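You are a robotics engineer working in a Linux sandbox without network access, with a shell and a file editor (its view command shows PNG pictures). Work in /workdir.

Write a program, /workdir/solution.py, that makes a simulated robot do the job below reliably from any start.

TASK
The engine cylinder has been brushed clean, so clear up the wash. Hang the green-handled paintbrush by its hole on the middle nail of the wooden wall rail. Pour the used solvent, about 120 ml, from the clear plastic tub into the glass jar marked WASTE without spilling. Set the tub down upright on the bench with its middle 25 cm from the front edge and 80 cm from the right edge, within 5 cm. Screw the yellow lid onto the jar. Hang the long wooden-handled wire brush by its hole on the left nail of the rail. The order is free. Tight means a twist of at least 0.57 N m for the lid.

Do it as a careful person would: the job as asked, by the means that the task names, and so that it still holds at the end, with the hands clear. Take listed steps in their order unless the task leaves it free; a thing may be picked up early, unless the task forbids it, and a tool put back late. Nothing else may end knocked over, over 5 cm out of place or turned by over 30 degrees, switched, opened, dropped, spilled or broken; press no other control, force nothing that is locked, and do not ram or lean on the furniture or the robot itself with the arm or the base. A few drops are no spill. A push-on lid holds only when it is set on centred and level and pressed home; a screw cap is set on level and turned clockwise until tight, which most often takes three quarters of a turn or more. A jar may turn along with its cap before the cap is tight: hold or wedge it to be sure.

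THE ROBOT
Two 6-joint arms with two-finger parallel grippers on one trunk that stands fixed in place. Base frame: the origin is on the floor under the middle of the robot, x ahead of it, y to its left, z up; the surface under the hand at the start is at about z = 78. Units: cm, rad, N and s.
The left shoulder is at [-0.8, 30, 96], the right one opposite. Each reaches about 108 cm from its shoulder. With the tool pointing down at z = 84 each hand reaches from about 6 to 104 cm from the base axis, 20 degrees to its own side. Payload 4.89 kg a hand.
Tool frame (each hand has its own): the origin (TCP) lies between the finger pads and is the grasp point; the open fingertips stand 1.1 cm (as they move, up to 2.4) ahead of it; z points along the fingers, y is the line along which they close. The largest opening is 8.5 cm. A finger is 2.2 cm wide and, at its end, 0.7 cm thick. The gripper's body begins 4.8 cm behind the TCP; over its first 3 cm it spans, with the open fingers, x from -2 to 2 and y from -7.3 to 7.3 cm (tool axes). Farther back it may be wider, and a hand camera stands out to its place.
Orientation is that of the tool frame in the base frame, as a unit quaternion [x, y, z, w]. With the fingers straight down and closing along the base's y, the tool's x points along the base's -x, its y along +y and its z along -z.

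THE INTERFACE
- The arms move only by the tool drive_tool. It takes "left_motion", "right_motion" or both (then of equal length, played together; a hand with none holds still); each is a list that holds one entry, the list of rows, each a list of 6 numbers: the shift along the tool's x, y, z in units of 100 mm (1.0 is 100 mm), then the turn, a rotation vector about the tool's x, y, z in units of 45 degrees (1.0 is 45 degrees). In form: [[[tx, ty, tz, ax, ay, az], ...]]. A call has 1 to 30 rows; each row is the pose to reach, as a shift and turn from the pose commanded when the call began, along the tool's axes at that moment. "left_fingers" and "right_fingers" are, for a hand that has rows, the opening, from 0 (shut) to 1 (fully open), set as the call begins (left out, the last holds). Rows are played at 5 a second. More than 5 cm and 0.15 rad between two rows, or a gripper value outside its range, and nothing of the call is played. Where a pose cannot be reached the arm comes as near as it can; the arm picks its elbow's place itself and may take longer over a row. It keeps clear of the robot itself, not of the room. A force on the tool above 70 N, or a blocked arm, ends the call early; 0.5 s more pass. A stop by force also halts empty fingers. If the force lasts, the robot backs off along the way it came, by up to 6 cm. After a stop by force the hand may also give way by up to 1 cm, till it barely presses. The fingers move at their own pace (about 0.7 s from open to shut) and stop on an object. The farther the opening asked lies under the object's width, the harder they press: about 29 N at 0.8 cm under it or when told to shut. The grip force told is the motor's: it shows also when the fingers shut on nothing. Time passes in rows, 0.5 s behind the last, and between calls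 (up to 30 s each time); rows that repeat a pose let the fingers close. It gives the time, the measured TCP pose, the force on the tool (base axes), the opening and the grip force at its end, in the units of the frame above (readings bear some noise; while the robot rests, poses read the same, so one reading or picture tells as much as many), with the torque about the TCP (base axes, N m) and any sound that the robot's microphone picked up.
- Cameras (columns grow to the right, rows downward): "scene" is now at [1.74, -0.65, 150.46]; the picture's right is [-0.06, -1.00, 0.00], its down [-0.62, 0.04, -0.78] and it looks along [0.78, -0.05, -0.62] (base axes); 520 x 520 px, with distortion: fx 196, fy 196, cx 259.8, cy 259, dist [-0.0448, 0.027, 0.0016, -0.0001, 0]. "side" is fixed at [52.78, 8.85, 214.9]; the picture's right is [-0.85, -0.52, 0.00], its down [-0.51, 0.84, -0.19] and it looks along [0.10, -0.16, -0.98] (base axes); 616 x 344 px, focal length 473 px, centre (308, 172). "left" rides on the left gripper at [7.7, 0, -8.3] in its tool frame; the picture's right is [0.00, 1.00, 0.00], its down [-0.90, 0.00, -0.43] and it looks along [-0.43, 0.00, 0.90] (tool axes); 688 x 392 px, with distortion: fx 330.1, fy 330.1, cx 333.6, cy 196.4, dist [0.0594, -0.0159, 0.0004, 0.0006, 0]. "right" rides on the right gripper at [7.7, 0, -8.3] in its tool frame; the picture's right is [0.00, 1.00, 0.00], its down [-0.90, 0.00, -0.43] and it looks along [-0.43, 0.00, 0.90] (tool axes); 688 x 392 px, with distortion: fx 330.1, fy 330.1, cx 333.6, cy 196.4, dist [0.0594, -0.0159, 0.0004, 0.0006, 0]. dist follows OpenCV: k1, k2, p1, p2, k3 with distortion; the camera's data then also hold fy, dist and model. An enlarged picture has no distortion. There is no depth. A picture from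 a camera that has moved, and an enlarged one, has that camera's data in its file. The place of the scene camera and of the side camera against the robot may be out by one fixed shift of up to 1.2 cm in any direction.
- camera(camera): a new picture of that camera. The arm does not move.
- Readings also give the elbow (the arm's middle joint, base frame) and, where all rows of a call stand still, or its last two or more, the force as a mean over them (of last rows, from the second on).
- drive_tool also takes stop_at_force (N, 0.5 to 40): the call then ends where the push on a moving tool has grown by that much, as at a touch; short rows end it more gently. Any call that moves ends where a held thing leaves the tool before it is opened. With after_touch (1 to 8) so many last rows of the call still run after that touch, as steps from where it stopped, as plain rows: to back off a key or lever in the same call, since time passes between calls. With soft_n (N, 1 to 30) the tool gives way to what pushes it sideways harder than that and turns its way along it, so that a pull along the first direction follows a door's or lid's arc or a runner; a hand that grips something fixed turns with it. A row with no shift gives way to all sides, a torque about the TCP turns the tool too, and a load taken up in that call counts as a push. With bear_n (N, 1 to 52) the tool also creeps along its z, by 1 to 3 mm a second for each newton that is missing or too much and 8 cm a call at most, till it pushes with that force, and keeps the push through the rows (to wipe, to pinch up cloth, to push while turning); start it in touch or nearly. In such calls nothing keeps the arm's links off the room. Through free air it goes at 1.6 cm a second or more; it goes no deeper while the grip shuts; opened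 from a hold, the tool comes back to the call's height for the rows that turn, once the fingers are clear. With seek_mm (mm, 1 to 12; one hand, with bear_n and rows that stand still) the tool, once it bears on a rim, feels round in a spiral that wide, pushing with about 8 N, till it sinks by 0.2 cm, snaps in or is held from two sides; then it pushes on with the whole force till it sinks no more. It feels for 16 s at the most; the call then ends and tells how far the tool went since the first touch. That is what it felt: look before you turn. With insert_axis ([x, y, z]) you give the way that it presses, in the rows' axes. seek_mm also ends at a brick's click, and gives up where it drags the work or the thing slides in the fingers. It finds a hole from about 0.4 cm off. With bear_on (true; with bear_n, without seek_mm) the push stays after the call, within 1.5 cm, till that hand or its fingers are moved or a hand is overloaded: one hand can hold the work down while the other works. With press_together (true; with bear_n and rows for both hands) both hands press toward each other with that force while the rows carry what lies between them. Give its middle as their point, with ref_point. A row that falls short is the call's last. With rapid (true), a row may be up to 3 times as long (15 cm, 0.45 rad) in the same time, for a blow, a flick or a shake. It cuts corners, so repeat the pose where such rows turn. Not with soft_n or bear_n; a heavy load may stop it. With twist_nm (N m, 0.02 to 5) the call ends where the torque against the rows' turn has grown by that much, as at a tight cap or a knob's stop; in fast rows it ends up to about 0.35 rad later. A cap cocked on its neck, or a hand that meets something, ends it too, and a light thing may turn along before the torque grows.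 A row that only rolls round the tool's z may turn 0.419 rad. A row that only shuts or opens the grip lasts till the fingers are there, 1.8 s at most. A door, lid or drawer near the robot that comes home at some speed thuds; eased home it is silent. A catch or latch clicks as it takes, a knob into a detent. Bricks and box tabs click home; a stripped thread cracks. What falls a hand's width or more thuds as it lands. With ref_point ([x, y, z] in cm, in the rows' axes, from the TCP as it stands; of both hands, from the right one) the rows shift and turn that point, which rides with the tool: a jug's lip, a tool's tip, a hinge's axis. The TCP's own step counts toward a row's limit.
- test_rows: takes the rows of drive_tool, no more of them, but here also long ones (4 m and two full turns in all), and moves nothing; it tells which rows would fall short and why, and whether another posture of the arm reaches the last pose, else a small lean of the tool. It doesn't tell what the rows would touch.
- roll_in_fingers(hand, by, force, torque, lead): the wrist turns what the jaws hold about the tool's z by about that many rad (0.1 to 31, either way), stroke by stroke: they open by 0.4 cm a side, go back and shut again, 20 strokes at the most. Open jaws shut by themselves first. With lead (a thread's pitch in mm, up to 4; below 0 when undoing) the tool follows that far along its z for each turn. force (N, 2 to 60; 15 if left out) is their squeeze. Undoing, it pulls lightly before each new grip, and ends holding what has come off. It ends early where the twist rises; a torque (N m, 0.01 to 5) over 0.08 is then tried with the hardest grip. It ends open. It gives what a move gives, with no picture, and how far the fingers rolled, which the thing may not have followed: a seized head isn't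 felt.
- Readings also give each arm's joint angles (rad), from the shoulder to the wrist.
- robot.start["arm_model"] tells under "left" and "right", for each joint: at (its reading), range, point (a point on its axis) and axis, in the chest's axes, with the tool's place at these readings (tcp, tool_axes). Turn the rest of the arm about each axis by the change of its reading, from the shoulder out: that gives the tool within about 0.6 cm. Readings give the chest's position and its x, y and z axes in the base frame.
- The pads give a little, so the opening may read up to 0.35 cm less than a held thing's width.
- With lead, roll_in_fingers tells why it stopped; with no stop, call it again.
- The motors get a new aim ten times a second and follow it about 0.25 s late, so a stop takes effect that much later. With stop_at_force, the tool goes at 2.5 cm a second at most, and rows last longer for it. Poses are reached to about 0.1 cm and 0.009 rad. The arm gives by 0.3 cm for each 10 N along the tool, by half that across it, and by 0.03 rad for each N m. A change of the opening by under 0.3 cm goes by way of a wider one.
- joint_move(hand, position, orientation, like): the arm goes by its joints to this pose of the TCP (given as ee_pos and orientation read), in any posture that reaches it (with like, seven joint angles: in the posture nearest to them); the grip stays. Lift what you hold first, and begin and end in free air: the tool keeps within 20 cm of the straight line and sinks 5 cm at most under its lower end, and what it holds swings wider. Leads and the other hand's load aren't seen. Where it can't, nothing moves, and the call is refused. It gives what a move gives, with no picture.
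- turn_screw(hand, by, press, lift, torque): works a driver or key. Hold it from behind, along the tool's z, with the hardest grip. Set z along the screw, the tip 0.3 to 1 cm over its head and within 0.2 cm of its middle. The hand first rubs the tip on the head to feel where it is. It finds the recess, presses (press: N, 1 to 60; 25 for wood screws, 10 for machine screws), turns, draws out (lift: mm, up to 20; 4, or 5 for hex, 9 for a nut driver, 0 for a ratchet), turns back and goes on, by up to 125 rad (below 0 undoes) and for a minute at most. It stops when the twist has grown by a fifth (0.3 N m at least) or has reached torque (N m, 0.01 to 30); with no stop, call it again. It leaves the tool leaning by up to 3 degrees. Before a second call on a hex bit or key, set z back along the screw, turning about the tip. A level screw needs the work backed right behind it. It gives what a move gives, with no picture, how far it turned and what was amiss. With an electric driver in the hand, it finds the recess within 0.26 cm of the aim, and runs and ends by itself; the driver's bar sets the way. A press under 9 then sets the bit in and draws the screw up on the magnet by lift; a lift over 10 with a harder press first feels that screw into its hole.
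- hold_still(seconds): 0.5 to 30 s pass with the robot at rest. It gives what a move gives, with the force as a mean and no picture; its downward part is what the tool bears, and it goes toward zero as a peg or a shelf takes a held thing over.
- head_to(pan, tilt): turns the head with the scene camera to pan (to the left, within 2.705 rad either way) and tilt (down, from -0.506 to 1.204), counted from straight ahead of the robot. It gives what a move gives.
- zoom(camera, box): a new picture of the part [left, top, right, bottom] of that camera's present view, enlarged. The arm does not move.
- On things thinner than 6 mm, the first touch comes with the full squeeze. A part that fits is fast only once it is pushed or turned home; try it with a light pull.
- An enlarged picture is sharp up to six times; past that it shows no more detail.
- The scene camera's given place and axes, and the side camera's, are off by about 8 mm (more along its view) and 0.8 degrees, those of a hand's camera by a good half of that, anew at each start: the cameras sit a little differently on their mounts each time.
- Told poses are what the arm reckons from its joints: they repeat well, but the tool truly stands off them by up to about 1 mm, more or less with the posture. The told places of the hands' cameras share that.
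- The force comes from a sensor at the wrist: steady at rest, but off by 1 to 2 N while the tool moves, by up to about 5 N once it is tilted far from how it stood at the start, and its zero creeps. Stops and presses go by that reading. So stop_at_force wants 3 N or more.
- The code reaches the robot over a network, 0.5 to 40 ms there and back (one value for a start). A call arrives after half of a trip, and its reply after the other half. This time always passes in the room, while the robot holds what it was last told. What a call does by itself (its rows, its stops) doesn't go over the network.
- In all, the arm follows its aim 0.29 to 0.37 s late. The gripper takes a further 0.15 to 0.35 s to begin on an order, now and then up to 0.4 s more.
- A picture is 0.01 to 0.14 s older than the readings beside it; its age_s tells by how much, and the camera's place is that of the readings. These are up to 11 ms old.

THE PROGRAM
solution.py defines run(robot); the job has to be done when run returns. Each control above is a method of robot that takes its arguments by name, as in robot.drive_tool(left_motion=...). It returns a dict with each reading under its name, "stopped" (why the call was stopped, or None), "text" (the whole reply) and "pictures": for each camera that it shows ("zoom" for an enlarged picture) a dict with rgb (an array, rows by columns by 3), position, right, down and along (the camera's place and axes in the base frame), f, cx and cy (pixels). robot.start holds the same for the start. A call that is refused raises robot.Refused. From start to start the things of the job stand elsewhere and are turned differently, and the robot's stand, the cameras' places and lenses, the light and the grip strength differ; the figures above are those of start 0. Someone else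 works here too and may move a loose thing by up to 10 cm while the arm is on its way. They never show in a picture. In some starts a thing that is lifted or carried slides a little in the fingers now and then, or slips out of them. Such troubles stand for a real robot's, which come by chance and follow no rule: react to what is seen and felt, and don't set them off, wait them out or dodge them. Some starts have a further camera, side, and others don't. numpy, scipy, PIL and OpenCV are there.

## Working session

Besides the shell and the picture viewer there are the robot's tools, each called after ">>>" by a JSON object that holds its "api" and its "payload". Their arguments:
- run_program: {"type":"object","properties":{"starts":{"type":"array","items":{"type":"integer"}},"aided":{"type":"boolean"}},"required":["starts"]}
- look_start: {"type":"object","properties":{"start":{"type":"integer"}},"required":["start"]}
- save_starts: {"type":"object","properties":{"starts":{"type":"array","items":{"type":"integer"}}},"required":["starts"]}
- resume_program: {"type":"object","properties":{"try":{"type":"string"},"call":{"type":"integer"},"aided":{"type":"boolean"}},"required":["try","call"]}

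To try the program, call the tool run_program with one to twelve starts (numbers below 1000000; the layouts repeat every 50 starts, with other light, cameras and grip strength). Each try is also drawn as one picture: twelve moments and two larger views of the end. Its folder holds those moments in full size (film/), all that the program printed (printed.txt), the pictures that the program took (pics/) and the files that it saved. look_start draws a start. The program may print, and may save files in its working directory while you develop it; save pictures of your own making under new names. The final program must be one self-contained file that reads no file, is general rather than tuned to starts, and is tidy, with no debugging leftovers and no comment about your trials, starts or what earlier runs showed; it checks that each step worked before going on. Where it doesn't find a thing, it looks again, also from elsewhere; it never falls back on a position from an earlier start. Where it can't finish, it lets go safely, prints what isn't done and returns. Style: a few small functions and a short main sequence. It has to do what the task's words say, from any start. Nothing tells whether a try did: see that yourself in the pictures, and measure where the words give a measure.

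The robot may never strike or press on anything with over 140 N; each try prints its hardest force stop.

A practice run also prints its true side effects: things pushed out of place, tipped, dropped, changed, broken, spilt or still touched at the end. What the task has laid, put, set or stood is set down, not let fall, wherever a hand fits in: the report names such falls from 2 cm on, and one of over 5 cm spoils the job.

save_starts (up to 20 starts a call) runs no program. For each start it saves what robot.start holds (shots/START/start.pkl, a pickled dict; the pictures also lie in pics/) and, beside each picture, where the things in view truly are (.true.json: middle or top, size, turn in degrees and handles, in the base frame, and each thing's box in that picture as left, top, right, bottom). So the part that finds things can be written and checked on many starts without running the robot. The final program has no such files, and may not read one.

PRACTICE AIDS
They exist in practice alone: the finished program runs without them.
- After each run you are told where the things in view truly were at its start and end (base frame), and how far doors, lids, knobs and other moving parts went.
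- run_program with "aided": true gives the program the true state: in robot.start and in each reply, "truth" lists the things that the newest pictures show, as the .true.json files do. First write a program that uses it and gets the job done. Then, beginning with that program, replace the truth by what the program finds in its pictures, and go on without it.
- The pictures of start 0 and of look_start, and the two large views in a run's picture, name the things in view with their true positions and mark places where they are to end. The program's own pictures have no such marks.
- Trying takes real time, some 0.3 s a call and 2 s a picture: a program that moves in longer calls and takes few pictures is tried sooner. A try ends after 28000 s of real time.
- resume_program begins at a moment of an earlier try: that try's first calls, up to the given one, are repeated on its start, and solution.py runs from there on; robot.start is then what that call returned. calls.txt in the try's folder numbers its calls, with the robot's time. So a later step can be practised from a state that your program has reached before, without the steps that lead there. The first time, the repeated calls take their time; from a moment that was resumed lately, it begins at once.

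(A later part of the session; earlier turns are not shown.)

>>> {"api": "run_program", "payload": {"starts": [174,177,180,184,185,173], "aided": true}}

```text
start 174: the program ran to its end; ended at 319 s after 129 calls; force stops 0; side effects: none; picture: runs/049_start174/film.png
truly, at the start (base frame, cm): pale bristled brush middle [84.3, -22.4, 84.1], turned 54.0 degrees; middle nail top [104.5, -2.0, 130.4], turned -90.0 degrees; wash tub middle [89.7, -22.8, 80.7], turned -144.0 degrees; waste jar middle [64.6, -38.9, 84.9], turned 97.0 degrees; wash bench top [67.3, 0.0, 78.0], turned -90.0 degrees; wire brush middle [56.4, 20.3, 80.0], turned 177.0 degrees; left nail top [104.5, 9.0, 130.4], turned -90.0 degrees
truly, at the end (base frame, cm): pale bristled brush middle [104.7, -2.1, 122.7], turned -168.0 degrees; middle nail top [104.5, -2.0, 130.4], turned -90.0 degrees; wash tub middle [89.7, -22.8, 80.7], turned -144.0 degrees; waste jar middle [64.6, -38.9, 84.9], turned 97.0 degrees; wash bench top [67.3, 0.0, 78.0], turned -90.0 degrees; wire brush middle [49.8, 23.1, 80.0], turned 180.0 degrees; left nail top [104.5, 9.0, 130.4], turned -90.0 degrees; vice jaw middle [27.0, -69.0, 85.0], slid to 0.0 (shut 0.0, open 8.0)
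truly, parts that move: parts scale tare button slides from 0 (shut) to 2 (open) mm: -0 at the start, -0 to -0 on the way, -0 at the end; vice jaw slides from 0 (shut) to 80 (open) mm: 0 at the start, 0 to 0 on the way, 0 at the end
Trouble with the wire brush: the fingers met something on their way down
Not done: hanging the wire brush, emptying the tub and setting it down, screwing the lid on

start 177: the program ran to its end; ended at 325 s after 130 calls; force stops 0; side effects: none; picture: runs/049_start177/film.png
truly, at the start (base frame, cm): pale bristled brush middle [79.3, -22.4, 84.1], turned 54.0 degrees; middle nail top [99.5, -2.0, 130.4], turned -90.0 degrees; wash tub middle [84.7, -22.8, 80.7], turned -144.0 degrees; waste jar middle [54.7, -31.3, 84.9], turned -81.0 degrees; wash bench top [62.2, 0.0, 78.0], turned -90.0 degrees; wire brush middle [64.1, 4.9, 80.0], turned 89.0 degrees; left nail top [99.5, 9.0, 130.4], turned -90.0 degrees
truly, at the end (base frame, cm): pale bristled brush middle [98.9, -2.0, 122.9], turned -172.0 degrees; middle nail top [99.5, -2.0, 130.4], turned -90.0 degrees; wash tub middle [84.7, -22.8, 80.7], turned -144.0 degrees; waste jar middle [54.7, -31.3, 84.9], turned -81.0 degrees; wash bench top [62.2, 0.0, 78.0], turned -90.0 degrees; wire brush middle [69.4, 18.4, 79.4], turned 160.0 degrees; left nail top [99.5, 9.0, 130.4], turned -90.0 degrees; vice jaw middle [21.9, -69.0, 85.0], slid to 0.0 (shut 0.0, open 8.0)
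truly, parts that move: parts scale tare button slides from 0 (shut) to 2 (open) mm: -0 at the start, -0 to -0 on the way, -0 at the end; vice jaw slides from 0 (shut) to 80 (open) mm: 0 at the start, 0 to 0 on the way, 0 at the end
Trouble with the wire brush: the left arm did not get through (stopped in row 19 (left hand): the held thing left the tool; the commanded pose is now 
Not done: hanging the wire brush, emptying the tub and setting it down, screwing the lid on

start 180: the program ran to its end; ended at 389 s after 156 calls; force stops 0; side effects: none; picture: runs/049_start180/film.png
truly, at the start (base frame, cm): pale bristled brush middle [79.3, -22.4, 84.1], turned 54.0 degrees; middle nail top [99.5, -2.0, 130.4], turned -90.0 degrees; wash tub middle [84.7, -22.8, 80.7], turned -144.0 degrees; waste jar middle [59.3, -21.3, 84.9], turned -43.0 degrees; wash bench top [62.2, 0.0, 78.0], turned -90.0 degrees; wire brush middle [49.1, 17.8, 80.0], turned -162.0 degrees; left nail top [99.5, 9.0, 130.4], turned -90.0 degrees
truly, at the end (base frame, cm): pale bristled brush middle [99.1, -2.0, 122.9], turned -175.0 degrees; middle nail top [99.5, -2.0, 130.4], turned -90.0 degrees; wash tub middle [84.7, -22.8, 80.7], turned -144.0 degrees; waste jar middle [59.3, -21.3, 84.9], turned -43.0 degrees; wash bench top [62.2, 0.0, 78.0], turned -90.0 degrees; wire brush middle [100.1, 8.8, 117.7], turned -176.0 degrees; left nail top [99.5, 9.0, 130.4], turned -90.0 degrees; vice jaw middle [21.9, -69.0, 85.0], slid to 0.0 (shut 0.0, open 8.0)
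truly, parts that move: parts scale tare button slides from 0 (shut) to 2 (open) mm: -0 at the start, -0 to -0 on the way, -0 at the end; vice jaw slides from 0 (shut) to 80 (open) mm: 0 at the start, 0 to 0 on the way, 0 at the end
Not done: emptying the tub and setting it down, screwing the lid on

start 184: the program ran to its end; ended at 319 s after 133 calls; force stops 0; side effects: none; picture: runs/049_start184/film.png
truly, at the start (base frame, cm): pale bristled brush middle [79.3, -22.4, 84.1], turned 54.0 degrees; middle nail top [99.5, -2.0, 130.4], turned -90.0 degrees; wash tub middle [84.7, -22.8, 80.7], turned -144.0 degrees; waste jar middle [65.0, -43.4, 84.9], turned 90.0 degrees; wash bench top [62.2, 0.0, 78.0], turned -90.0 degrees; wire brush middle [70.3, 34.9, 80.0], turned 162.0 degrees; left nail top [99.5, 9.0, 130.4], turned -90.0 degrees
truly, at the end (base frame, cm): pale bristled brush middle [99.5, -2.1, 122.8], turned -163.0 degrees; middle nail top [99.5, -2.0, 130.4], turned -90.0 degrees; wash tub middle [84.7, -22.8, 80.7], turned -144.0 degrees; waste jar middle [65.0, -43.4, 84.9], turned 90.0 degrees; wash bench top [62.2, 0.0, 78.0], turned -90.0 degrees; wire brush middle [72.3, 35.0, 80.0], turned 165.0 degrees; left nail top [99.5, 9.0, 130.4], turned -90.0 degrees; vice jaw middle [21.9, -69.0, 85.0], slid to 0.0 (shut 0.0, open 8.0)
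truly, parts that move: parts scale tare button slides from 0 (shut) to 2 (open) mm: -0 at the start, -0 to -0 on the way, -0 at the end; vice jaw slides from 0 (shut) to 80 (open) mm: 0 at the start, 0 to 0 on the way, 0 at the end
Trouble with the wire brush: the left arm did not get through (stopped in row 11 (left hand): the held thing left the tool; the commanded pose is now 
Not done: hanging the wire brush, emptying the tub and setting it down, screwing the lid on

start 185: the program ran to its end; ended at 389 s after 158 calls; force stops 0; side effects: none; picture: runs/049_start185/film.png
truly, at the start (base frame, cm): pale bristled brush middle [79.3, -22.4, 84.1], turned 54.0 degrees; middle nail top [99.5, -2.0, 130.4], turned -90.0 degrees; wash tub middle [84.7, -22.8, 80.7], turned -144.0 degrees; waste jar middle [57.8, -34.0, 84.9], turned -128.0 degrees; wash bench top [62.2, 0.0, 78.0], turned -90.0 degrees; wire brush middle [55.1, 37.3, 80.0], turned -99.0 degrees; left nail top [99.5, 9.0, 130.4], turned -90.0 degrees
truly, at the end (base frame, cm): pale bristled brush middle [98.8, -1.9, 122.9], turned 171.0 degrees; middle nail top [99.5, -2.0, 130.4], turned -90.0 degrees; wash tub middle [84.7, -22.8, 80.7], turned -144.0 degrees; waste jar middle [57.8, -34.0, 84.9], turned -128.0 degrees; wash bench top [62.2, 0.0, 78.0], turned -90.0 degrees; wire brush middle [100.0, 9.1, 117.7], turned 177.0 degrees; left nail top [99.5, 9.0, 130.4], turned -90.0 degrees; vice jaw middle [21.9, -69.0, 85.0], slid to 0.0 (shut 0.0, open 8.0)
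truly, parts that move: parts scale tare button slides from 0 (shut) to 2 (open) mm: -0 at the start, -0 to -0 on the way, -0 at the end; vice jaw slides from 0 (shut) to 80 (open) mm: 0 at the start, 0 to 0 on the way, 0 at the end; top spares chest drawer slides from 0 (shut) to 315 (open) mm: 0 at the start, 0 to 0 on the way, 0 at the end
Not done: emptying the tub and setting it down, screwing the lid on

start 173: the program ran to its end; ended at 305 s after 130 calls; force stops 0; side effects: none; picture: runs/049_start173/film.png
truly, at the start (base frame, cm): pale bristled brush middle [79.3, -22.4, 84.1], turned 54.0 degrees; middle nail top [99.5, -2.0, 130.4], turned -90.0 degrees; wash tub middle [84.7, -22.8, 80.7], turned -144.0 degrees; waste jar middle [50.5, -42.6, 84.9], turned -173.0 degrees; wash bench top [62.2, 0.0, 78.0], turned -90.0 degrees; wire brush middle [45.0, 17.4, 80.0], turned -9.0 degrees; left nail top [99.5, 9.0, 130.4], turned -90.0 degrees
truly, at the end (base frame, cm): pale bristled brush middle [99.7, -1.9, 122.8], turned 178.0 degrees; middle nail top [99.5, -2.0, 130.4], turned -90.0 degrees; wash tub middle [84.7, -22.8, 80.7], turned -144.0 degrees; waste jar middle [50.5, -42.6, 84.9], turned -173.0 degrees; wash bench top [62.2, 0.0, 78.0], turned -90.0 degrees; wire brush middle [30.4, 5.2, 79.4], turned -14.0 degrees; left nail top [99.5, 9.0, 130.4], turned -90.0 degrees; vice jaw middle [21.9, -69.0, 85.0], slid to 0.0 (shut 0.0, open 8.0)
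truly, parts that move: parts scale tare button slides from 0 (shut) to 2 (open) mm: -0 at the start, -0 to -0 on the way, -0 at the end; vice jaw slides from 0 (shut) to 80 (open) mm: 0 at the start, 0 to 0 on the way, 0 at the end; top spares chest drawer slides from 0 (shut) to 315 (open) mm: 0 at the start, 0 to 0 on the way, 0 at the end
Trouble with the wire brush: the left arm did not get through (stopped in row 13 (left hand): the held thing left the tool; the commanded pose is now 
Not done: hanging the wire brush, emptying the tub and setting it down, screwing the lid on
```

```bash
cd /workdir/dev; ls; wc -l main.py; cat mk.sh; cat rs.sh; cat dbg.py
```

```text
cal.py
con.py
dbg.py
e1.py
e10.py
e11.py
e2.py
e3.py
e4.py
e5.py
e6.py
e7.py
e8.py
e9.py
ed.py
edge.py
ev.sh
f.sh
ih.py
lg.sh
lib0.py
lib1.py
main.py
main_v1.py
main_v2.py
main_v3.py
main_v4.py
main_v5.py
mk.sh
mont.py
ortho.py
pourplan.py
pv.py
r2.py
reach.py
rs.sh
sc.py
t1.py
t10.py
t11.py
t12.py
t13.py
t14.py
t15.py
t16.py
t17.py
t2.py
t20.py
t21.py
t3.py
t4.py
t5.py
t6.py
t7.py
t8.py
t9.py
t9b.py
tab.py
tw.sh
wb.sh
1065 main.py
#!/bin/bash
grep -v '^ *DEBUG(' /workdir/dev/main.py > /workdir/solution.py; python3 -m py_compile /workdir/solution.py && grep -c -E 'DEBUG|TRUTH' /workdir/solution.py
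#!/bin/bash
# rs.sh 033s5 'the lid' 'python statements using arms, seen'
st=$(grep -m1 " $2|" /workdir/runs/${1/s/_start}/state.txt)
cd /workdir/dev
{ cat main.py; printf 'def run(robot):\n    arms,seen=restore(robot,%s)\n' "${st#*|}"; echo "$3" | sed 's/^/    /'; echo '    for a in arms[::-1]: recover(a)'; cat dbg.py; } > ../solution.py
echo "step began at call ${st%% *}"

# ---- debug harness
import time as _time
np.set_printoptions(precision=2,suppress=True,linewidth=200)
_LOG=[]; _P={}; TRUTH={}; OFFSET=np.zeros(3); _N=[0]
def note(*a): _LOG.append(f'[{_N[0]}] '+' '.join(f'{v:.2f}' if isinstance(v,(float,np.floating)) else str(v) for v in a))
import sys as _sys
_last=[None]
def DEBUG(*a):
    n=_sys._getframe(1).f_code.co_name
    if n=='locate': _last[0]=a
    else: note('#',n,*a)
_print=print
def print(*a): note('PRINT',*a); _print(*[str(v)[:150] for v in a])
class _Robot:
    def __init__(s,r): s._r=r; s.start=r.start; s.Refused=r.Refused
    def __getattr__(s,n):
        def f(**k):
            _N[0]+=1
            r=getattr(s._r,n)(**k)
            if 'left_ee_pos' in r:
                for sd in ('left','right'): _P[sd]=shift(r[sd+'_ee_pos'])@turn(Rotation.from_quat(r[sd+'_orientation']).as_rotvec())
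            for t in r.get('truth') or []:
                o=TRUTH.get(t['name'])
                if t['name']=='lid' and t['size'][0]<7: continue
                if o and 'centre' in t and norm(np.subtract(t['centre'],o['centre']))>0.8:
                    note('~',t['name'],t['centre'],t['yaw'],t.get('tilt'),*[('inhand',apply(inv(P),t['centre'])) for P in _P.values() if norm(at(P)-t['centre'])<12])
                TRUTH[t['name']]=t
            if n=='drive_tool':
                side='left' if 'left_motion' in k else 'right'
                extra=[l[:200] for l in r['text'].split('\n') if 'joints allow' not in l and not l.startswith(('left_','right_','chest','head','t:','hardest'))]
                note('  .',side[0],len(k[side+'_motion'][0]),'t',r['t'],r[side+'_ee_pos'],'F',r[side+'_wrist_force'],'Mz',r[side+'_moment'][2],'gap',r[side+'_finger_gap'],r[side+'_finger_force'],*(['!!']+extra if extra else []))
            return r
        return f
_NAMES={'lid on the jar':('lid',0),'lid':('lid',0),'jar':('waste jar',0),'tub':('wash tub',0),'paintbrush':('pale bristled brush',-3.5),'wire brush':('wire brush',0)}
_locate=locate
def locate(picture,thing,near,span,*a):
    r=_locate(picture,thing,near,span,*a); c,P,cs=_last[0]; n,o=_NAMES[thing.name]; t=TRUTH.get(n); e=''
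    if t:
        e=apply(P,[o,0,0])[:2]-t['centre'][:2]
        if thing.symmetry>1: e=np.r_[e,(np.degrees(rotvec(P)[2])-t['yaw']-180+thing.symmetry/2)%thing.symmetry-thing.symmetry/2]
    note('locate',thing.name,span,'c',c,'ok' if r is not None else 'NONE',at(P),'err',e,*(cs if len(cs)>1 else []))
    return r
import pickle as _pk
_attempt=attempt; _THINGS={t.name:t for t in (LID,LID_ON_JAR,JAR,TUB,GREEN_HANDLE,WOODEN_STOCK)}; _S=[]
def _save():
    arms,seen=_S
    return repr(({getattr(k,'name',k):np.round(np.array(v,float),5).tolist() for k,v in seen.items()},[(a.mount_error.round(6).tolist(),a.cast.tolist()) for a in arms]))
def attempt(what,step,arms,seen,*a):
    _S[:]=arms,seen; open('state.txt','a').write(f'{_N[0]} {what}|{_save()}\n'); note('STEP',what)
    return _attempt(what,step,arms,seen,*a)
def restore(robot,state):
    robot.start['pictures']={s:robot.camera(camera=s)['pictures'][s] for s in ('left','right')}
    robot.start.update({k:v for k,v in robot.hold_still(seconds=0.5).items() if k!='pictures'})
    arms=Arm(robot,'right'),Arm(robot,'left')
    for a,(m,c) in zip(arms,state[1]): a.mount_error,a.cast=np.array(m),np.array(c)
    return arms,{_THINGS.get(k,k):np.array(v) for k,v in state[0].items()}
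_run=run
def run(robot):
    for t in robot.start.get('truth') or []:
        TRUTH[t['name']]=t
        if t['name']=='wash bench': OFFSET[:]=np.array(t['top'])-[62.2,0,78]
    t0=_time.process_time()
    try: _run(_Robot(robot))
    finally:
        note('cpu',_time.process_time()-t0); open('log.txt','w').write('\n'.join(_LOG)+'\n')
```

```bash
cd /workdir/dev; sed -n 1,520p main.py
```

```text
"""Clears up the wash: hangs both brushes, empties the tub into the jar, sets it down, screws the lid on.

Lengths are in cm. A pose is a 4 x 4 matrix, in the base frame unless said otherwise.
"""
from collections import namedtuple

import cv2
import numpy as np
from numpy import radians as rad
from numpy.linalg import inv, norm
from scipy.optimize import least_squares
from scipy.spatial.distance import cdist
from scipy.spatial.transform import Rotation

X, Y, Z = np.eye(3)
BENCH = 78.0      # height of the bench top
CRUISE = 104.0    # TCP height at which a hand and its load pass over the things on the bench
OPEN = 8.5        # widest opening of the fingers
TIPS = 2.4        # shut fingertips ahead of the TCP


class Failed(Exception):
    """A step did not work."""


# ---------------------------------------------------------------- geometry

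def unit(v):
    return np.asarray(v, float) / norm(v, axis=-1, keepdims=True)


def heading(angle):
    return np.array([np.cos(angle), np.sin(angle), 0.0])


def pose(origin, z, x):
    z = unit(z)
    x = unit(x - z * np.dot(x, z))
    return np.vstack([np.column_stack([x, np.cross(z, x), z, origin]), [0, 0, 0, 1]])


def shift(*v):
    return pose(np.ravel(v), Z, X)


def turn(vector):
    T = np.eye(4)
    T[:3, :3] = Rotation.from_rotvec(vector).as_matrix()
    return T


def rotvec(T):
    return Rotation.from_matrix(T[:3, :3]).as_rotvec()


def at(T):
    return T[:3, 3]


def apply(T, points):
    return np.asarray(points, float) @ T[:3, :3].T + at(T)


def placed(T, origin):
    return shift(origin - at(T)) @ T


def between(A, B, step=4.0, angle=0.13):
    """Poses in even steps on the straight way from A to B."""
    way, spin = at(B) - at(A), rotvec(inv(A) @ B)
    n = int(max(norm(way) / step, norm(spin) / angle)) + 1
    return [shift(way * k / n) @ A @ turn(spin * k / n) for k in range(1, n + 1)]


def grid(span, scale):
    """x and y of a square of half-side span, with scale points to the cm."""
    ticks = np.arange(-round(span * scale), round(span * scale) + 1) / scale
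    return np.meshgrid(ticks, ticks)


# ---------------------------------------------------------------- the robot

UPPER_ARM, FOREARM, SIDESTEP, WRIST, HAND = 42.5, 39.2, 13.4, 10.0, 24.2
HAND_OUTLINE = [[x, y * side, z] for x, y, z in ((10, 3, -8), (2, 7, -7), (-2, 7, -7), (0, 2, -16), (0, 3, -27))
                for side in (1, -1)]
ARM_BASE = np.array([6.0, -42.0, 96.0])    # of the right arm; the left one is its mirror image
JOINT_LOW = np.array([-2.96, -1.65, -np.inf, -1.15, 0.3, -3.05])
JOINT_HIGH = np.array([2.96, 1.95, 2.86, 4.76, 2.84, 3.05])


class Picture:
    """A hand camera's picture, with its colour cast and the error of its mount taken out."""

    def __init__(self, data, mount_error, cast):
        self.rgb = (data["rgb"] / cast).astype(np.float32)
        self.pose = pose(data["position"], data["along"], data["right"]) @ mount_error
        self.lens = np.array([[data["f"], 0, data["cx"]], [0, data.get("fy", data["f"]), data["cy"]], [0, 0, 1]])
        self.dist = np.zeros(5) if data.get("dist") is None else np.array(data["dist"], float)

    def pixel(self, points, camera=None):
        local = apply(inv(self.pose if camera is None else camera), points)
        x, y = (np.clip(local[..., i] / np.maximum(local[..., 2], 0.1), -1.5, 1.5) for i in (0, 1))
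        k1, k2, p1, p2, k3 = self.dist
        r = x * x + y * y
        gain = 1 + r * (k1 + r * (k2 + r * k3)) + 2 * (p1 * y + p2 * x)
        return np.stack([x * gain + p2 * r, y * gain + p1 * r], -1) * self.lens.diagonal()[:2] + self.lens[:2, 2]

    def ray(self, pixels):
        xy = cv2.undistortPoints(np.array(pixels, float).reshape(-1, 1, 2), self.lens, self.dist)
        return unit(xy.reshape(np.shape(pixels)) @ self.pose[:3, :2].T + self.pose[:3, 2])

    def flatten(self, plane, span, scale):
        """The picture as it falls on the xy plane of a pose; black where it shows nothing."""
        x, y = grid(span, scale)
        pixels = self.pixel(apply(plane, np.dstack([x, y, 0 * x])))
        return cv2.remap(self.rgb, pixels.astype(np.float32), None, cv2.INTER_LINEAR)


class Arm:
    def __init__(self, robot, side):
        self.robot, self.side = robot, side
        self.sign = 1 if side == "right" else -1
        self.mirror = np.diag([1.0, self.sign, 1, 1])
        self.mount_error, self.cast = np.eye(4), np.ones(3)
        self.read(robot.start)
        self.aim = self.pose
        self.taken_at = None    # where the hand picked up what it holds
        self.first = Picture(robot.start["pictures"][side], self.mount_error, self.cast)
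        self.mount = inv(self.pose) @ self.first.pose

    def read(self, reply):
        place, quaternion, self.force, self.moment, self.gap = (
            np.array(reply[f"{self.side}_{key}"], float)
            for key in ("ee_pos", "orientation", "wrist_force", "moment", "finger_gap"))
        self.pose = shift(place) @ turn(Rotation.from_quat(quaternion).as_rotvec())

    def joints(self, T):
        """Joint angles for a tool pose, and how much farther the arm could stretch."""
        x, _, z, origin = (self.mirror @ T @ self.mirror)[:3].T
        centre = origin - HAND * z - ARM_BASE
        q1 = np.arctan2(centre[1], centre[0]) - np.arcsin(min(1, SIDESTEP / norm(centre[:2])))
        out, across = heading(q1), heading(q1 + np.pi / 2)
        link = unit(np.cross(z, across))
        far, high = np.array([out, Z]) @ (centre - WRIST * link)
        q3 = np.arccos(np.clip((far**2 + high**2 - UPPER_ARM**2 - FOREARM**2) / (2 * UPPER_ARM * FOREARM), -1, 1))
        q2 = np.arctan2(far, high) - np.arctan2(FOREARM * np.sin(q3), UPPER_ARM + FOREARM * np.cos(q3))
        q4 = (q2 + q3 + np.arctan2(link[2], link @ out) + 1.33) % (2 * np.pi) - 1.33
        q6 = np.arctan2(x @ np.cross(link, z), -x @ link)
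        return np.array([q1, q2, q3, q4, np.arccos(z @ across), q6]), UPPER_ARM + FOREARM - np.hypot(far, high)

    def attitude(self, q):
        """The tool's orientation at these joint angles."""
        T = turn(Z * q[0]) @ turn(Y * (np.pi + q[1] + q[2] - q[3])) @ turn(X * (q[4] - np.pi / 2)) @ turn(Z * q[5])
        return self.mirror @ T @ self.mirror

    def rolled(self, T, roll):
        """T turned about its z until the last joint stands at roll."""
        return T @ turn(Z * self.sign * (roll - self.joints(T)[0][5]))

    def drawn_in(self, T):
        """T shifted toward the arm's base as far as its reach asks for."""
        for _ in range(3):
            T = shift(min(self.joints(T)[1] - 0.5, 0) * self.outward(at(T))) @ T
        return T

    def above(self, T):
        return self.drawn_in(shift(Z * max(0, CRUISE - T[2, 3])) @ T)

    def outward(self, spot):
        return unit((spot - apply(self.mirror, ARM_BASE)) * [1, 1, 0])

    def slack(self, T, load=()):
        """The least room, in cm, to the end of the arm's reach, to its joint limits and to the robot's body."""
        q, stretch = self.joints(T)
        out, aside = heading(q[0]), SIDESTEP * heading(q[0] + np.pi / 2)
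        elbow = ARM_BASE + UPPER_ARM * (np.sin(q[1]) * out + np.cos(q[1]) * Z)
        wrist = elbow + FOREARM * (np.sin(q[1] + q[2]) * out + np.cos(q[1] + q[2]) * Z)
        chain = [ARM_BASE, ARM_BASE + aside, elbow + aside, elbow, wrist]
        links = np.linspace(chain[:-1], chain[1:], 9).reshape(-1, 3)
        hand = apply(self.mirror @ T, [[10, 0, -9], [0, 0, -10], *load])
        return min(stretch, 20 * min(*(q - JOINT_LOW), *(JOINT_HIGH - q)), cdist(links, hand).min() - 7,
                   hand[:, 0].min() - 17, apply(T, -HAND * Z)[0] - 22, wrist[2] - BENCH - 19)

    def drive(self, path, grip=None, **options):
        """Plays a list of poses; gives the reason if it was stopped on the way."""
        if grip is not None:
            options[f"{self.side}_fingers"] = grip / OPEN
        for start in range(0, len(path), 30):
            part = path[start:start + 30]
            rows = [[*(at(D) / 10), *(rotvec(D) / rad(45))] for D in inv(self.aim) @ np.array(part)]
            reply = self.robot.drive_tool(**{f"{self.side}_motion": [rows]}, **options)
            self.read(reply)
            self.aim = part[-1]
            if reply["stopped"] or norm(at(self.pose) - at(self.aim)) > 4.5:
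                self.aim = self.pose if norm(rows[-1][3:]) > 0.01 else placed(self.aim, at(self.pose))
                return reply["stopped"] or "a pose was out of reach"
        return None

    def follow(self, path, grip=None):
        """Plays a list of poses through free air and comes to rest."""
        stopped = self.drive(path + path[-1:] * 2, grip)
        if stopped:
            raise Failed(f"the {self.side} arm did not get through ({stopped})")
        if norm(rotvec(inv(self.aim) @ self.pose)) > 0.04:
            self.aim = self.pose
        elif norm(at(self.pose) - at(self.aim)) > 0.15:
            self.aim = placed(self.aim, at(self.pose))

    def line(self, T, step=4.0, grip=None):
        self.follow(between(self.aim, T, step), grip)

    def feel(self, T, force=5, step=0.3):
        """Creeps toward T; tells whether it touched something on the way."""
        return bool(self.drive(between(self.aim, T, step) + [T], stop_at_force=force))

    def withdraw(self, T):
        """Eases out of a contact; fingers that come free stop a call, so it goes on after a stop."""
        for _ in range(4):
            if not self.drive(between(self.aim, T, 0.3)):
                return

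    def travel(self, T, grip=None):
        """Goes straight and smoothly to T, turning the way that the wrist allows; a level load stays level."""
        start, a, b = self.aim, self.joints(self.aim)[0], self.joints(T)[0]
        way, spin, swing = at(T) - at(start), rotvec(T @ inv(start)), self.sign * ((b - a)[0] - (b - a)[5])
        yaw = spin[2] + 2 * np.pi * round((swing - spin[2]) / (2 * np.pi))
        n = int(max(np.abs(b - a).max() / 0.09, norm(way) / 2.5)) + 2
        path = [start]
        for k in (1 - np.cos(np.linspace(0, np.pi, n + 1)[1:])) / 2:
            facing = turn(Z * yaw * k) @ start if norm(spin[:2]) < 0.1 else self.attitude(a + (b - a) * k)
            path += between(path[-1], self.drawn_in(placed(facing, at(start) + way * k)), 4.9, 0.148)
        self.follow(path[1:] + between(path[-1], T), grip)

    def hop(self, T, grip=None):
        """Goes to T over the top of the things on the bench."""
        if len(between(self.aim, T, 2, 0.2)) > 1:
            self.rise()
            self.travel(self.above(T), grip)
        self.line(T, 2, grip)

    def grip(self, opening):
        self.drive([self.aim] * 4, opening)

    def rise(self):
        if self.aim[2, 3] < CRUISE - 1:
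            self.line(self.above(self.aim), 2)

    def park(self):
        self.rise()
        self.travel(pose([42, -58 * self.sign, 122], -Z, -X))

    def look(self):
        data = self.robot.camera(camera=self.side)["pictures"][self.side]
        return Picture(data, self.mount_error, self.cast)

    def zoom(self, point, radius):
        """An enlarged picture of what lies within radius of a point."""
        camera = self.pose @ self.mount @ self.mount_error
        centre, size = self.first.pixel(point, camera), np.array(self.first.rgb.shape[1::-1])
        if (centre < 0).any() or (centre > size).any():
            raise Failed("a place to look at is out of the camera's view")
        half = radius * self.first.lens[0, 0] / apply(inv(camera), point)[2]
        box = [int(v) for v in (*np.maximum(centre - half, 0), *np.minimum(centre + half, size))]
        data = self.robot.zoom(camera=self.side, box=box)["pictures"]["zoom"]
        return Picture(data, self.mount_error, self.cast)


# ---------------------------------------------------------------- what the things look like

def ramp(value, low, high):
    return np.clip((value - low) / (high - low), 0, 1)


def narrow(image, width):
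    """Keeps what stands out in streaks under width pixels wide."""
    return cv2.morphologyEx(image, cv2.MORPH_TOPHAT, cv2.getStructuringElement(cv2.MORPH_ELLIPSE, (int(width) | 1,) * 2))


def yellow(rgb, scale):
    r, g, b = cv2.split(rgb)
    return ramp((np.minimum(r, g) - b) / (g + 60), 0.15, 0.27)


def tinged_yellow(rgb):
    """Yellow of any brightness, so also the lid's shaded side."""
    r, g, b = cv2.split(cv2.GaussianBlur(rgb, (0, 0), 1))
    return np.minimum(r, g) - b > 0.3 * (np.maximum(r, g) + 10)


def olive(rgb):
    r, g, b = cv2.split(rgb)
    return ramp((np.minimum(r, g) - b) / (g + 10), 0, 0.2)


def yellow_streak(rgb, scale):
    r, g, b = cv2.split(rgb)
    return ramp(narrow(np.minimum(r, g) - b, scale) / (np.maximum(r, g) + 60), 0.03, 0.14)


def green(rgb, scale):
    r, g, b = cv2.split(rgb)
    return ramp((g - np.maximum(r, b)) / (g + 60), 0.12, 0.26)


def wood(rgb, scale):
    r, g, b = cv2.split(rgb)
    return np.minimum(ramp((r - b) / (r + 60), 0.08, 0.2), ramp((r - g) / (r + 60), 0.03, 0.085))


def pale_streak(rgb, scale):
    light = np.log(cv2.GaussianBlur(rgb.min(-1), (0, 0), 0.12 * scale) + 10)
    return ramp(narrow(light, 1.6 * scale), 0.05, 0.3)


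def disc(radius, bore=-1):
    return lambda x, y: (np.hypot(x, y) < radius) & (np.hypot(x, y) > bore)


def handle(stations, half_widths):
    return lambda x, y: np.abs(y) < np.interp(x, stations, half_widths, left=0, right=0)


def tub_rim(x, y):
    return disc(2.0, 1.3)(np.maximum(np.abs(x) - 5.8, 0), np.maximum(np.abs(y) - 3.45, 0))


# A thing is known by the colour of a level outline; outlines has one for each way it may lie, by height over the bench.
# It reaches size from its middle and repeats itself after symmetry degrees. A brush's x points toward its hole.
Thing = namedtuple("Thing", "name colour outlines size symmetry contrast")
LID_RADIUS, JAR_RING, JAR_MOUTH, LID_SEAT, TUB_HEIGHT, ON_SIDE = 4.26, 12.4, 13.8, 14.4, 5.5, 1.5
HANDLE_FACE = handle([-6, -5, -4, -2.8, 0, 2.2, 4, 5, 6], [1.75, 1.3, 0.75, 0.65, 0.95, 1.2, 1.0, 0.65, 0])
STOCK_FACE = handle([-13.3, -13, -12, -1, 0.5, 2, 10, 12.2, 13, 13.3], [0, 0.9, 1.5, 1.5, 1.05, 0.95, 1.17, 1.17, 0.75, 0])
STOCK_UNTUFTED = handle([-1, 0.5, 2, 10, 12.2, 13, 13.3], [1.5, 1.05, 0.95, 1.17, 1.17, 0.75, 0])
STOCK_EDGE = handle([-13.3, 13.3], [0.8, 0.8])
LID = Thing("lid", yellow, ((1.4, disc(LID_RADIUS)),), 4.3, 1, 0.5)
LID_ON_JAR = Thing("lid on the jar", yellow, ((LID_SEAT, disc(LID_RADIUS)),), 4.3, 1, 0.6)
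JAR = Thing("jar", yellow_streak, ((JAR_RING, disc(4.18, 3.82)),), 5.0, 1, 0.28)
TUB = Thing("tub", pale_streak, ((TUB_HEIGHT, tub_rim),), 8.8, 180, 0.36)
GREEN_HANDLE = Thing("paintbrush", green, ((TUB_HEIGHT + 0.6, HANDLE_FACE), (0.6, HANDLE_FACE)), 6.3, 360, 0.5)
WOODEN_STOCK = Thing("wire brush", wood, ((3.4, STOCK_FACE), (1.0, STOCK_UNTUFTED), (ON_SIDE, STOCK_EDGE)), 13.3, 360, 0.66)


# ---------------------------------------------------------------- seeing

def blobs(mask, width):
    """Outlines of the parts of a mask that are at least width pixels wide."""
    mask = cv2.morphologyEx(np.uint8(mask), cv2.MORPH_OPEN, np.ones((width, width)))
    return cv2.findContours(mask, cv2.RETR_EXTERNAL, cv2.CHAIN_APPROX_NONE)[0]


def match(picture, thing, outline, plane, span, scale, angles):
    """The best contrast of a thing's outline within span of a plane's origin, and the thing's pose there."""
    x, y = grid(thing.size + 1, scale)
    image = thing.colour(picture.flatten(plane, span + thing.size + 1, scale), scale)
    border = cv2.getStructuringElement(cv2.MORPH_ELLIPSE, (int(1.5 * scale) | 1,) * 2)
    fits = []
    for a in rad(angles):
        inside = outline(x * np.cos(a) + y * np.sin(a), y * np.cos(a) - x * np.sin(a)).astype(np.float32)
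        around = cv2.dilate(inside, border) - inside
        contrast = cv2.matchTemplate(image, inside / inside.sum() - around / around.sum(), cv2.TM_CCORR)
        _, best, _, spot = cv2.minMaxLoc(cv2.GaussianBlur(contrast, (0, 0), 0.06 * scale))
        fits.append((best, plane @ shift(*(np.array(spot) - len(contrast) // 2) / scale, 0) @ turn(Z * a)))
    return max(fits, key=lambda fit: fit[0])


def locate(picture, thing, near, span, strictness=1.0):
    """The pose of a thing that the picture shows within span of a place, or None."""
    angles, fine = np.arange(0, thing.symmetry, 3), np.arange(-3, 3.1, 0.5) if thing.symmetry > 1 else [0]
    fits = []
    for height, outline in thing.outlines:
        _, place = match(picture, thing, outline, shift(*near[:2], BENCH + height), span, 4, angles)
        fits.append(match(picture, thing, outline, place, 1, 16, fine))
    contrast, place = max(fits, key=lambda fit: fit[0])
    DEBUG(contrast, place, [round(f[0], 2) for f in fits])
    return place if contrast > strictness * thing.contrast else None


def ring(radius, middle=0 * Z, sweep=180):
    """Points on a level circle, within sweep degrees of x, each with its normal."""
    return [(middle + radius * heading(a), heading(a)) for a in rad(np.arange(7.5 - sweep, sweep, 15))]


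def sight(picture, guess, edges, window):
    """The origin of a shape whose edges, as points and normals, lie near a guessed pose; its size tells the distance."""
    eye, scale = at(picture.pose), 80
    plane = pose(at(guess), at(guess) - eye, picture.pose[:3, 0])
    points, normals = np.array(edges).swapaxes(0, 1) @ (inv(plane) @ guess)[:3, :3].T
    points = points[:, :2] / (1 + points[:, 2:] / norm(at(guess) - eye))
    image = np.log(picture.flatten(plane, window + 1.5 * np.abs(points).max(), scale) + 20)
    slopes = np.stack([cv2.Sobel(cv2.GaussianBlur(image, (0, 0), 1.5), -1, *axis) for axis in ((1, 0), (0, 1))], -1)
    tensor, reach = slopes.swapaxes(2, 3) @ slopes, round(window * scale)
    sizes = np.geomspace(0.7, 1.45, 37)
    votes = np.zeros((len(sizes), 2 * reach + 1, 2 * reach + 1), np.float32)
    for point, (c, s) in zip(points, unit(normals[:, :2])):
        across, along = (np.abs(np.tensordot(tensor, np.float32(np.outer(v, v)))) ** 0.5 for v in ((c, s), (-s, c)))
        edge = cv2.GaussianBlur(ramp(across - 2 * along, 0, 2) ** 0.5, (0, 0), 1)
        for layer, size in zip(votes, sizes):
            layer += cv2.getRectSubPix(edge, layer.shape, tuple(size * scale * point + len(image) // 2))
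    k, row, column = np.unravel_index(np.argmax(votes * (1 - 0.2 * np.abs(sizes - 1))[:, None, None]), votes.shape)
    DEBUG(votes[k, row, column] / len(points), sizes[k])
    if votes.max() < 0.15 * len(points):
        raise Failed("the hole or the nail is not to be made out")
    return eye + (apply(plane, [(column - reach) / scale, (row - reach) / scale, 0]) - eye) / sizes[k]


def overlook(arm, spot, distance):
    """A pose that points at a spot from above, leaning no more than the arm's reach asks for."""
    out = arm.outward(spot)
    leans = [np.sin(a) * out - np.cos(a) * Z for a in rad([0, 10, -10, 20, 30, 40])]
    views = [arm.rolled(pose(spot - distance * z, z, -out), 0) @ shift(3 * X) for z in leans]
    return max(views, key=lambda T: min(arm.slack(T), 3))


def search(arm, thing, seen):
    """Likely poses of a thing: where it was last seen, then what shows from high up over all the bench within reach."""
    spots = [np.array([x, y * arm.sign, BENCH]) for x, y in ((42, -30), (66, -28), (35, -12), (60, 0), (40, -55))]
    if thing in seen:
        spots.insert(0, at(seen[thing]))
        yield seen[thing]
    for spot in spots:
        arm.hop(overlook(arm, spot, 42), OPEN)
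        place = locate(arm.look(), thing, spot, 45, 0.8)
        if place is not None and norm(at(place) - apply(arm.mirror, ARM_BASE)) < 95:
            yield place


def track(arm, thing, seen, viewpoint=None, grip=None):
    """Goes to viewpoint(the thing's pose) until the thing is seen just where expected; tells whether it is."""
    for _ in range(5):
        arm.hop(viewpoint(seen[thing]) if viewpoint else overlook(arm, at(seen[thing]), 2 * thing.size + 11), grip)
        place = locate(arm.look(), thing, at(seen[thing]), 13)
        if place is None:
            return False
        moved, seen[thing] = norm(at(place) - at(seen[thing])), place
        if moved < 0.9:
            return True
    return False


def approach(arm, thing, seen, viewpoint=None):
    """Brings an empty hand over a thing and gives the thing's pose as seen from there."""
    for place in search(arm, thing, seen):
        seen[thing] = place
        if track(arm, thing, seen, viewpoint, OPEN):
            return seen[thing]
    raise Failed(f"the {thing.name} is nowhere to be seen")


def calibrate(arm, seen):
    """Finds how a hand's camera really sits on its mount, from the lid's outline in four views."""
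    lid = at(approach(arm, LID, seen))
    circle = np.array([heading(a) for a in rad(np.arange(0, 360, 3))])
    rims, sides = np.vstack([circle * LID_RADIUS - 1.35 * Z, circle * LID_RADIUS]), circle[::5, :2].T
    views = []
    for back, height, roll in ((0, 20, 0), (11, 20, 1.57), (11, 20, -1.57), (8, 38, 0)):
        arm.travel(arm.rolled(pose(lid - back * arm.outward(lid) + height * Z, -Z, X), roll))
        picture = arm.zoom(lid, 6.5)
        found = blobs(tinged_yellow(picture.rgb), 9)
        if not found:
            raise Failed("the lid went out of view")
        views.append((picture, (max(found, key=cv2.contourArea)[:, 0] @ sides).max(0)))

    def misfit(p):
        outlines = [(picture.pixel(rims + [*p[6:], lid[2]], picture.pose @ shift(p[:3]) @ turn(p[3:6])) @ sides).max(0)
                    - extent for picture, extent in views]
        return np.concatenate(outlines + [p[:3] * 4, p[3:6] * 300])

    fit = least_squares(misfit, [0] * 6 + list(lid[:2]), loss="soft_l1")
    if np.percentile(np.abs(fit.fun), 85) > 4:
        raise Failed("the views of the lid do not agree")
    arm.mount_error = arm.mount_error @ shift(fit.x[:3]) @ turn(fit.x[3:6])


def bench_edge(arm, spot, outward, along):
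    """How far along outward the bench ends: at the first long straight change of colour beyond a spot on it."""
    for extra in (0, 8, -8):
        arm.hop(pose(spot + (8 + extra) * outward - 20 * along + 42 * Z, -Z, -along), OPEN)
        strip = arm.look().flatten(pose(spot, Z, outward), 60, 4)[140:340, 240:]
        shown = cv2.erode(strip.min(-1), np.ones((11, 11)))[:, 3:] > 0
        shade = np.log(cv2.blur(strip, (1, 9)) + 10)
        share = ((norm(shade[:, 3:] - shade[:, :-3], axis=-1) > 0.17) & shown).mean(0)
        if share.max() > 0.65:
            return spot @ outward + (np.argmax(share > 0.65) + 2.5) / 4
    raise Failed("an edge of the bench is not to be seen")


NAIL_AXIS = np.array([np.cos(rad(10)), 0, -np.sin(rad(10))])    # from a nail's tip into the rail
RAIL_LENGTH, NAIL_LENGTH, NAIL_RADIUS, TIP_TO_WALL = 31.5, 4.7, 0.105, 6.4


def find_rail(arm):
    """The middle of the rail's face: a long level brown bar on the wall ahead."""
    for y, z in ((-12, 128), (8, 134), (-32, 122)):
        arm.hop(pose([66, y * arm.sign, z], X, -Z), OPEN)
        picture = arm.look()
        redness = cv2.blur((picture.rgb[..., 0] + 5) / (picture.rgb[..., 1] + 5), (3, 3))
        for blob in blobs(redness > 1.13 * np.median(redness), 5):
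            rays = picture.ray(blob[:, 0])
            low, high = np.percentile(rays / rays[:, :1], [2, 98], axis=0)
            _, length, width = high - low
            if length > 0.4 and 5 * width < length < 8 * width:
                return at(picture.pose) + (low + high) / 2 * RAIL_LENGTH / length
    raise Failed("the rail is not to be seen")


def sight_nail(arm, guess, view, window):
    """The tip of the nail near a guess, by triangulation from both sides of a view."""
    for aside in (3, 4):
        eyes, rays = [], []
        for side in (-aside, aside):
            arm.travel(view @ shift(0, side, 0))
            picture = arm.zoom(guess, window + 0.3)
            eyes.append(at(picture.pose))
            rays.append(unit(sight(picture, placed(picture.pose, guess), ring(NAIL_RADIUS), window) - eyes[-1]))
        far = np.linalg.lstsq(np.column_stack([rays[0], -rays[1]]), eyes[1] - eyes[0], rcond=None)[0]
        a, b = eyes + far[:, None] * rays
        if norm(a - b) < 0.15 and norm(a - guess) < 1.5 * window:
            return (a + b) / 2
    raise Failed("the nail is not to be made out")
```

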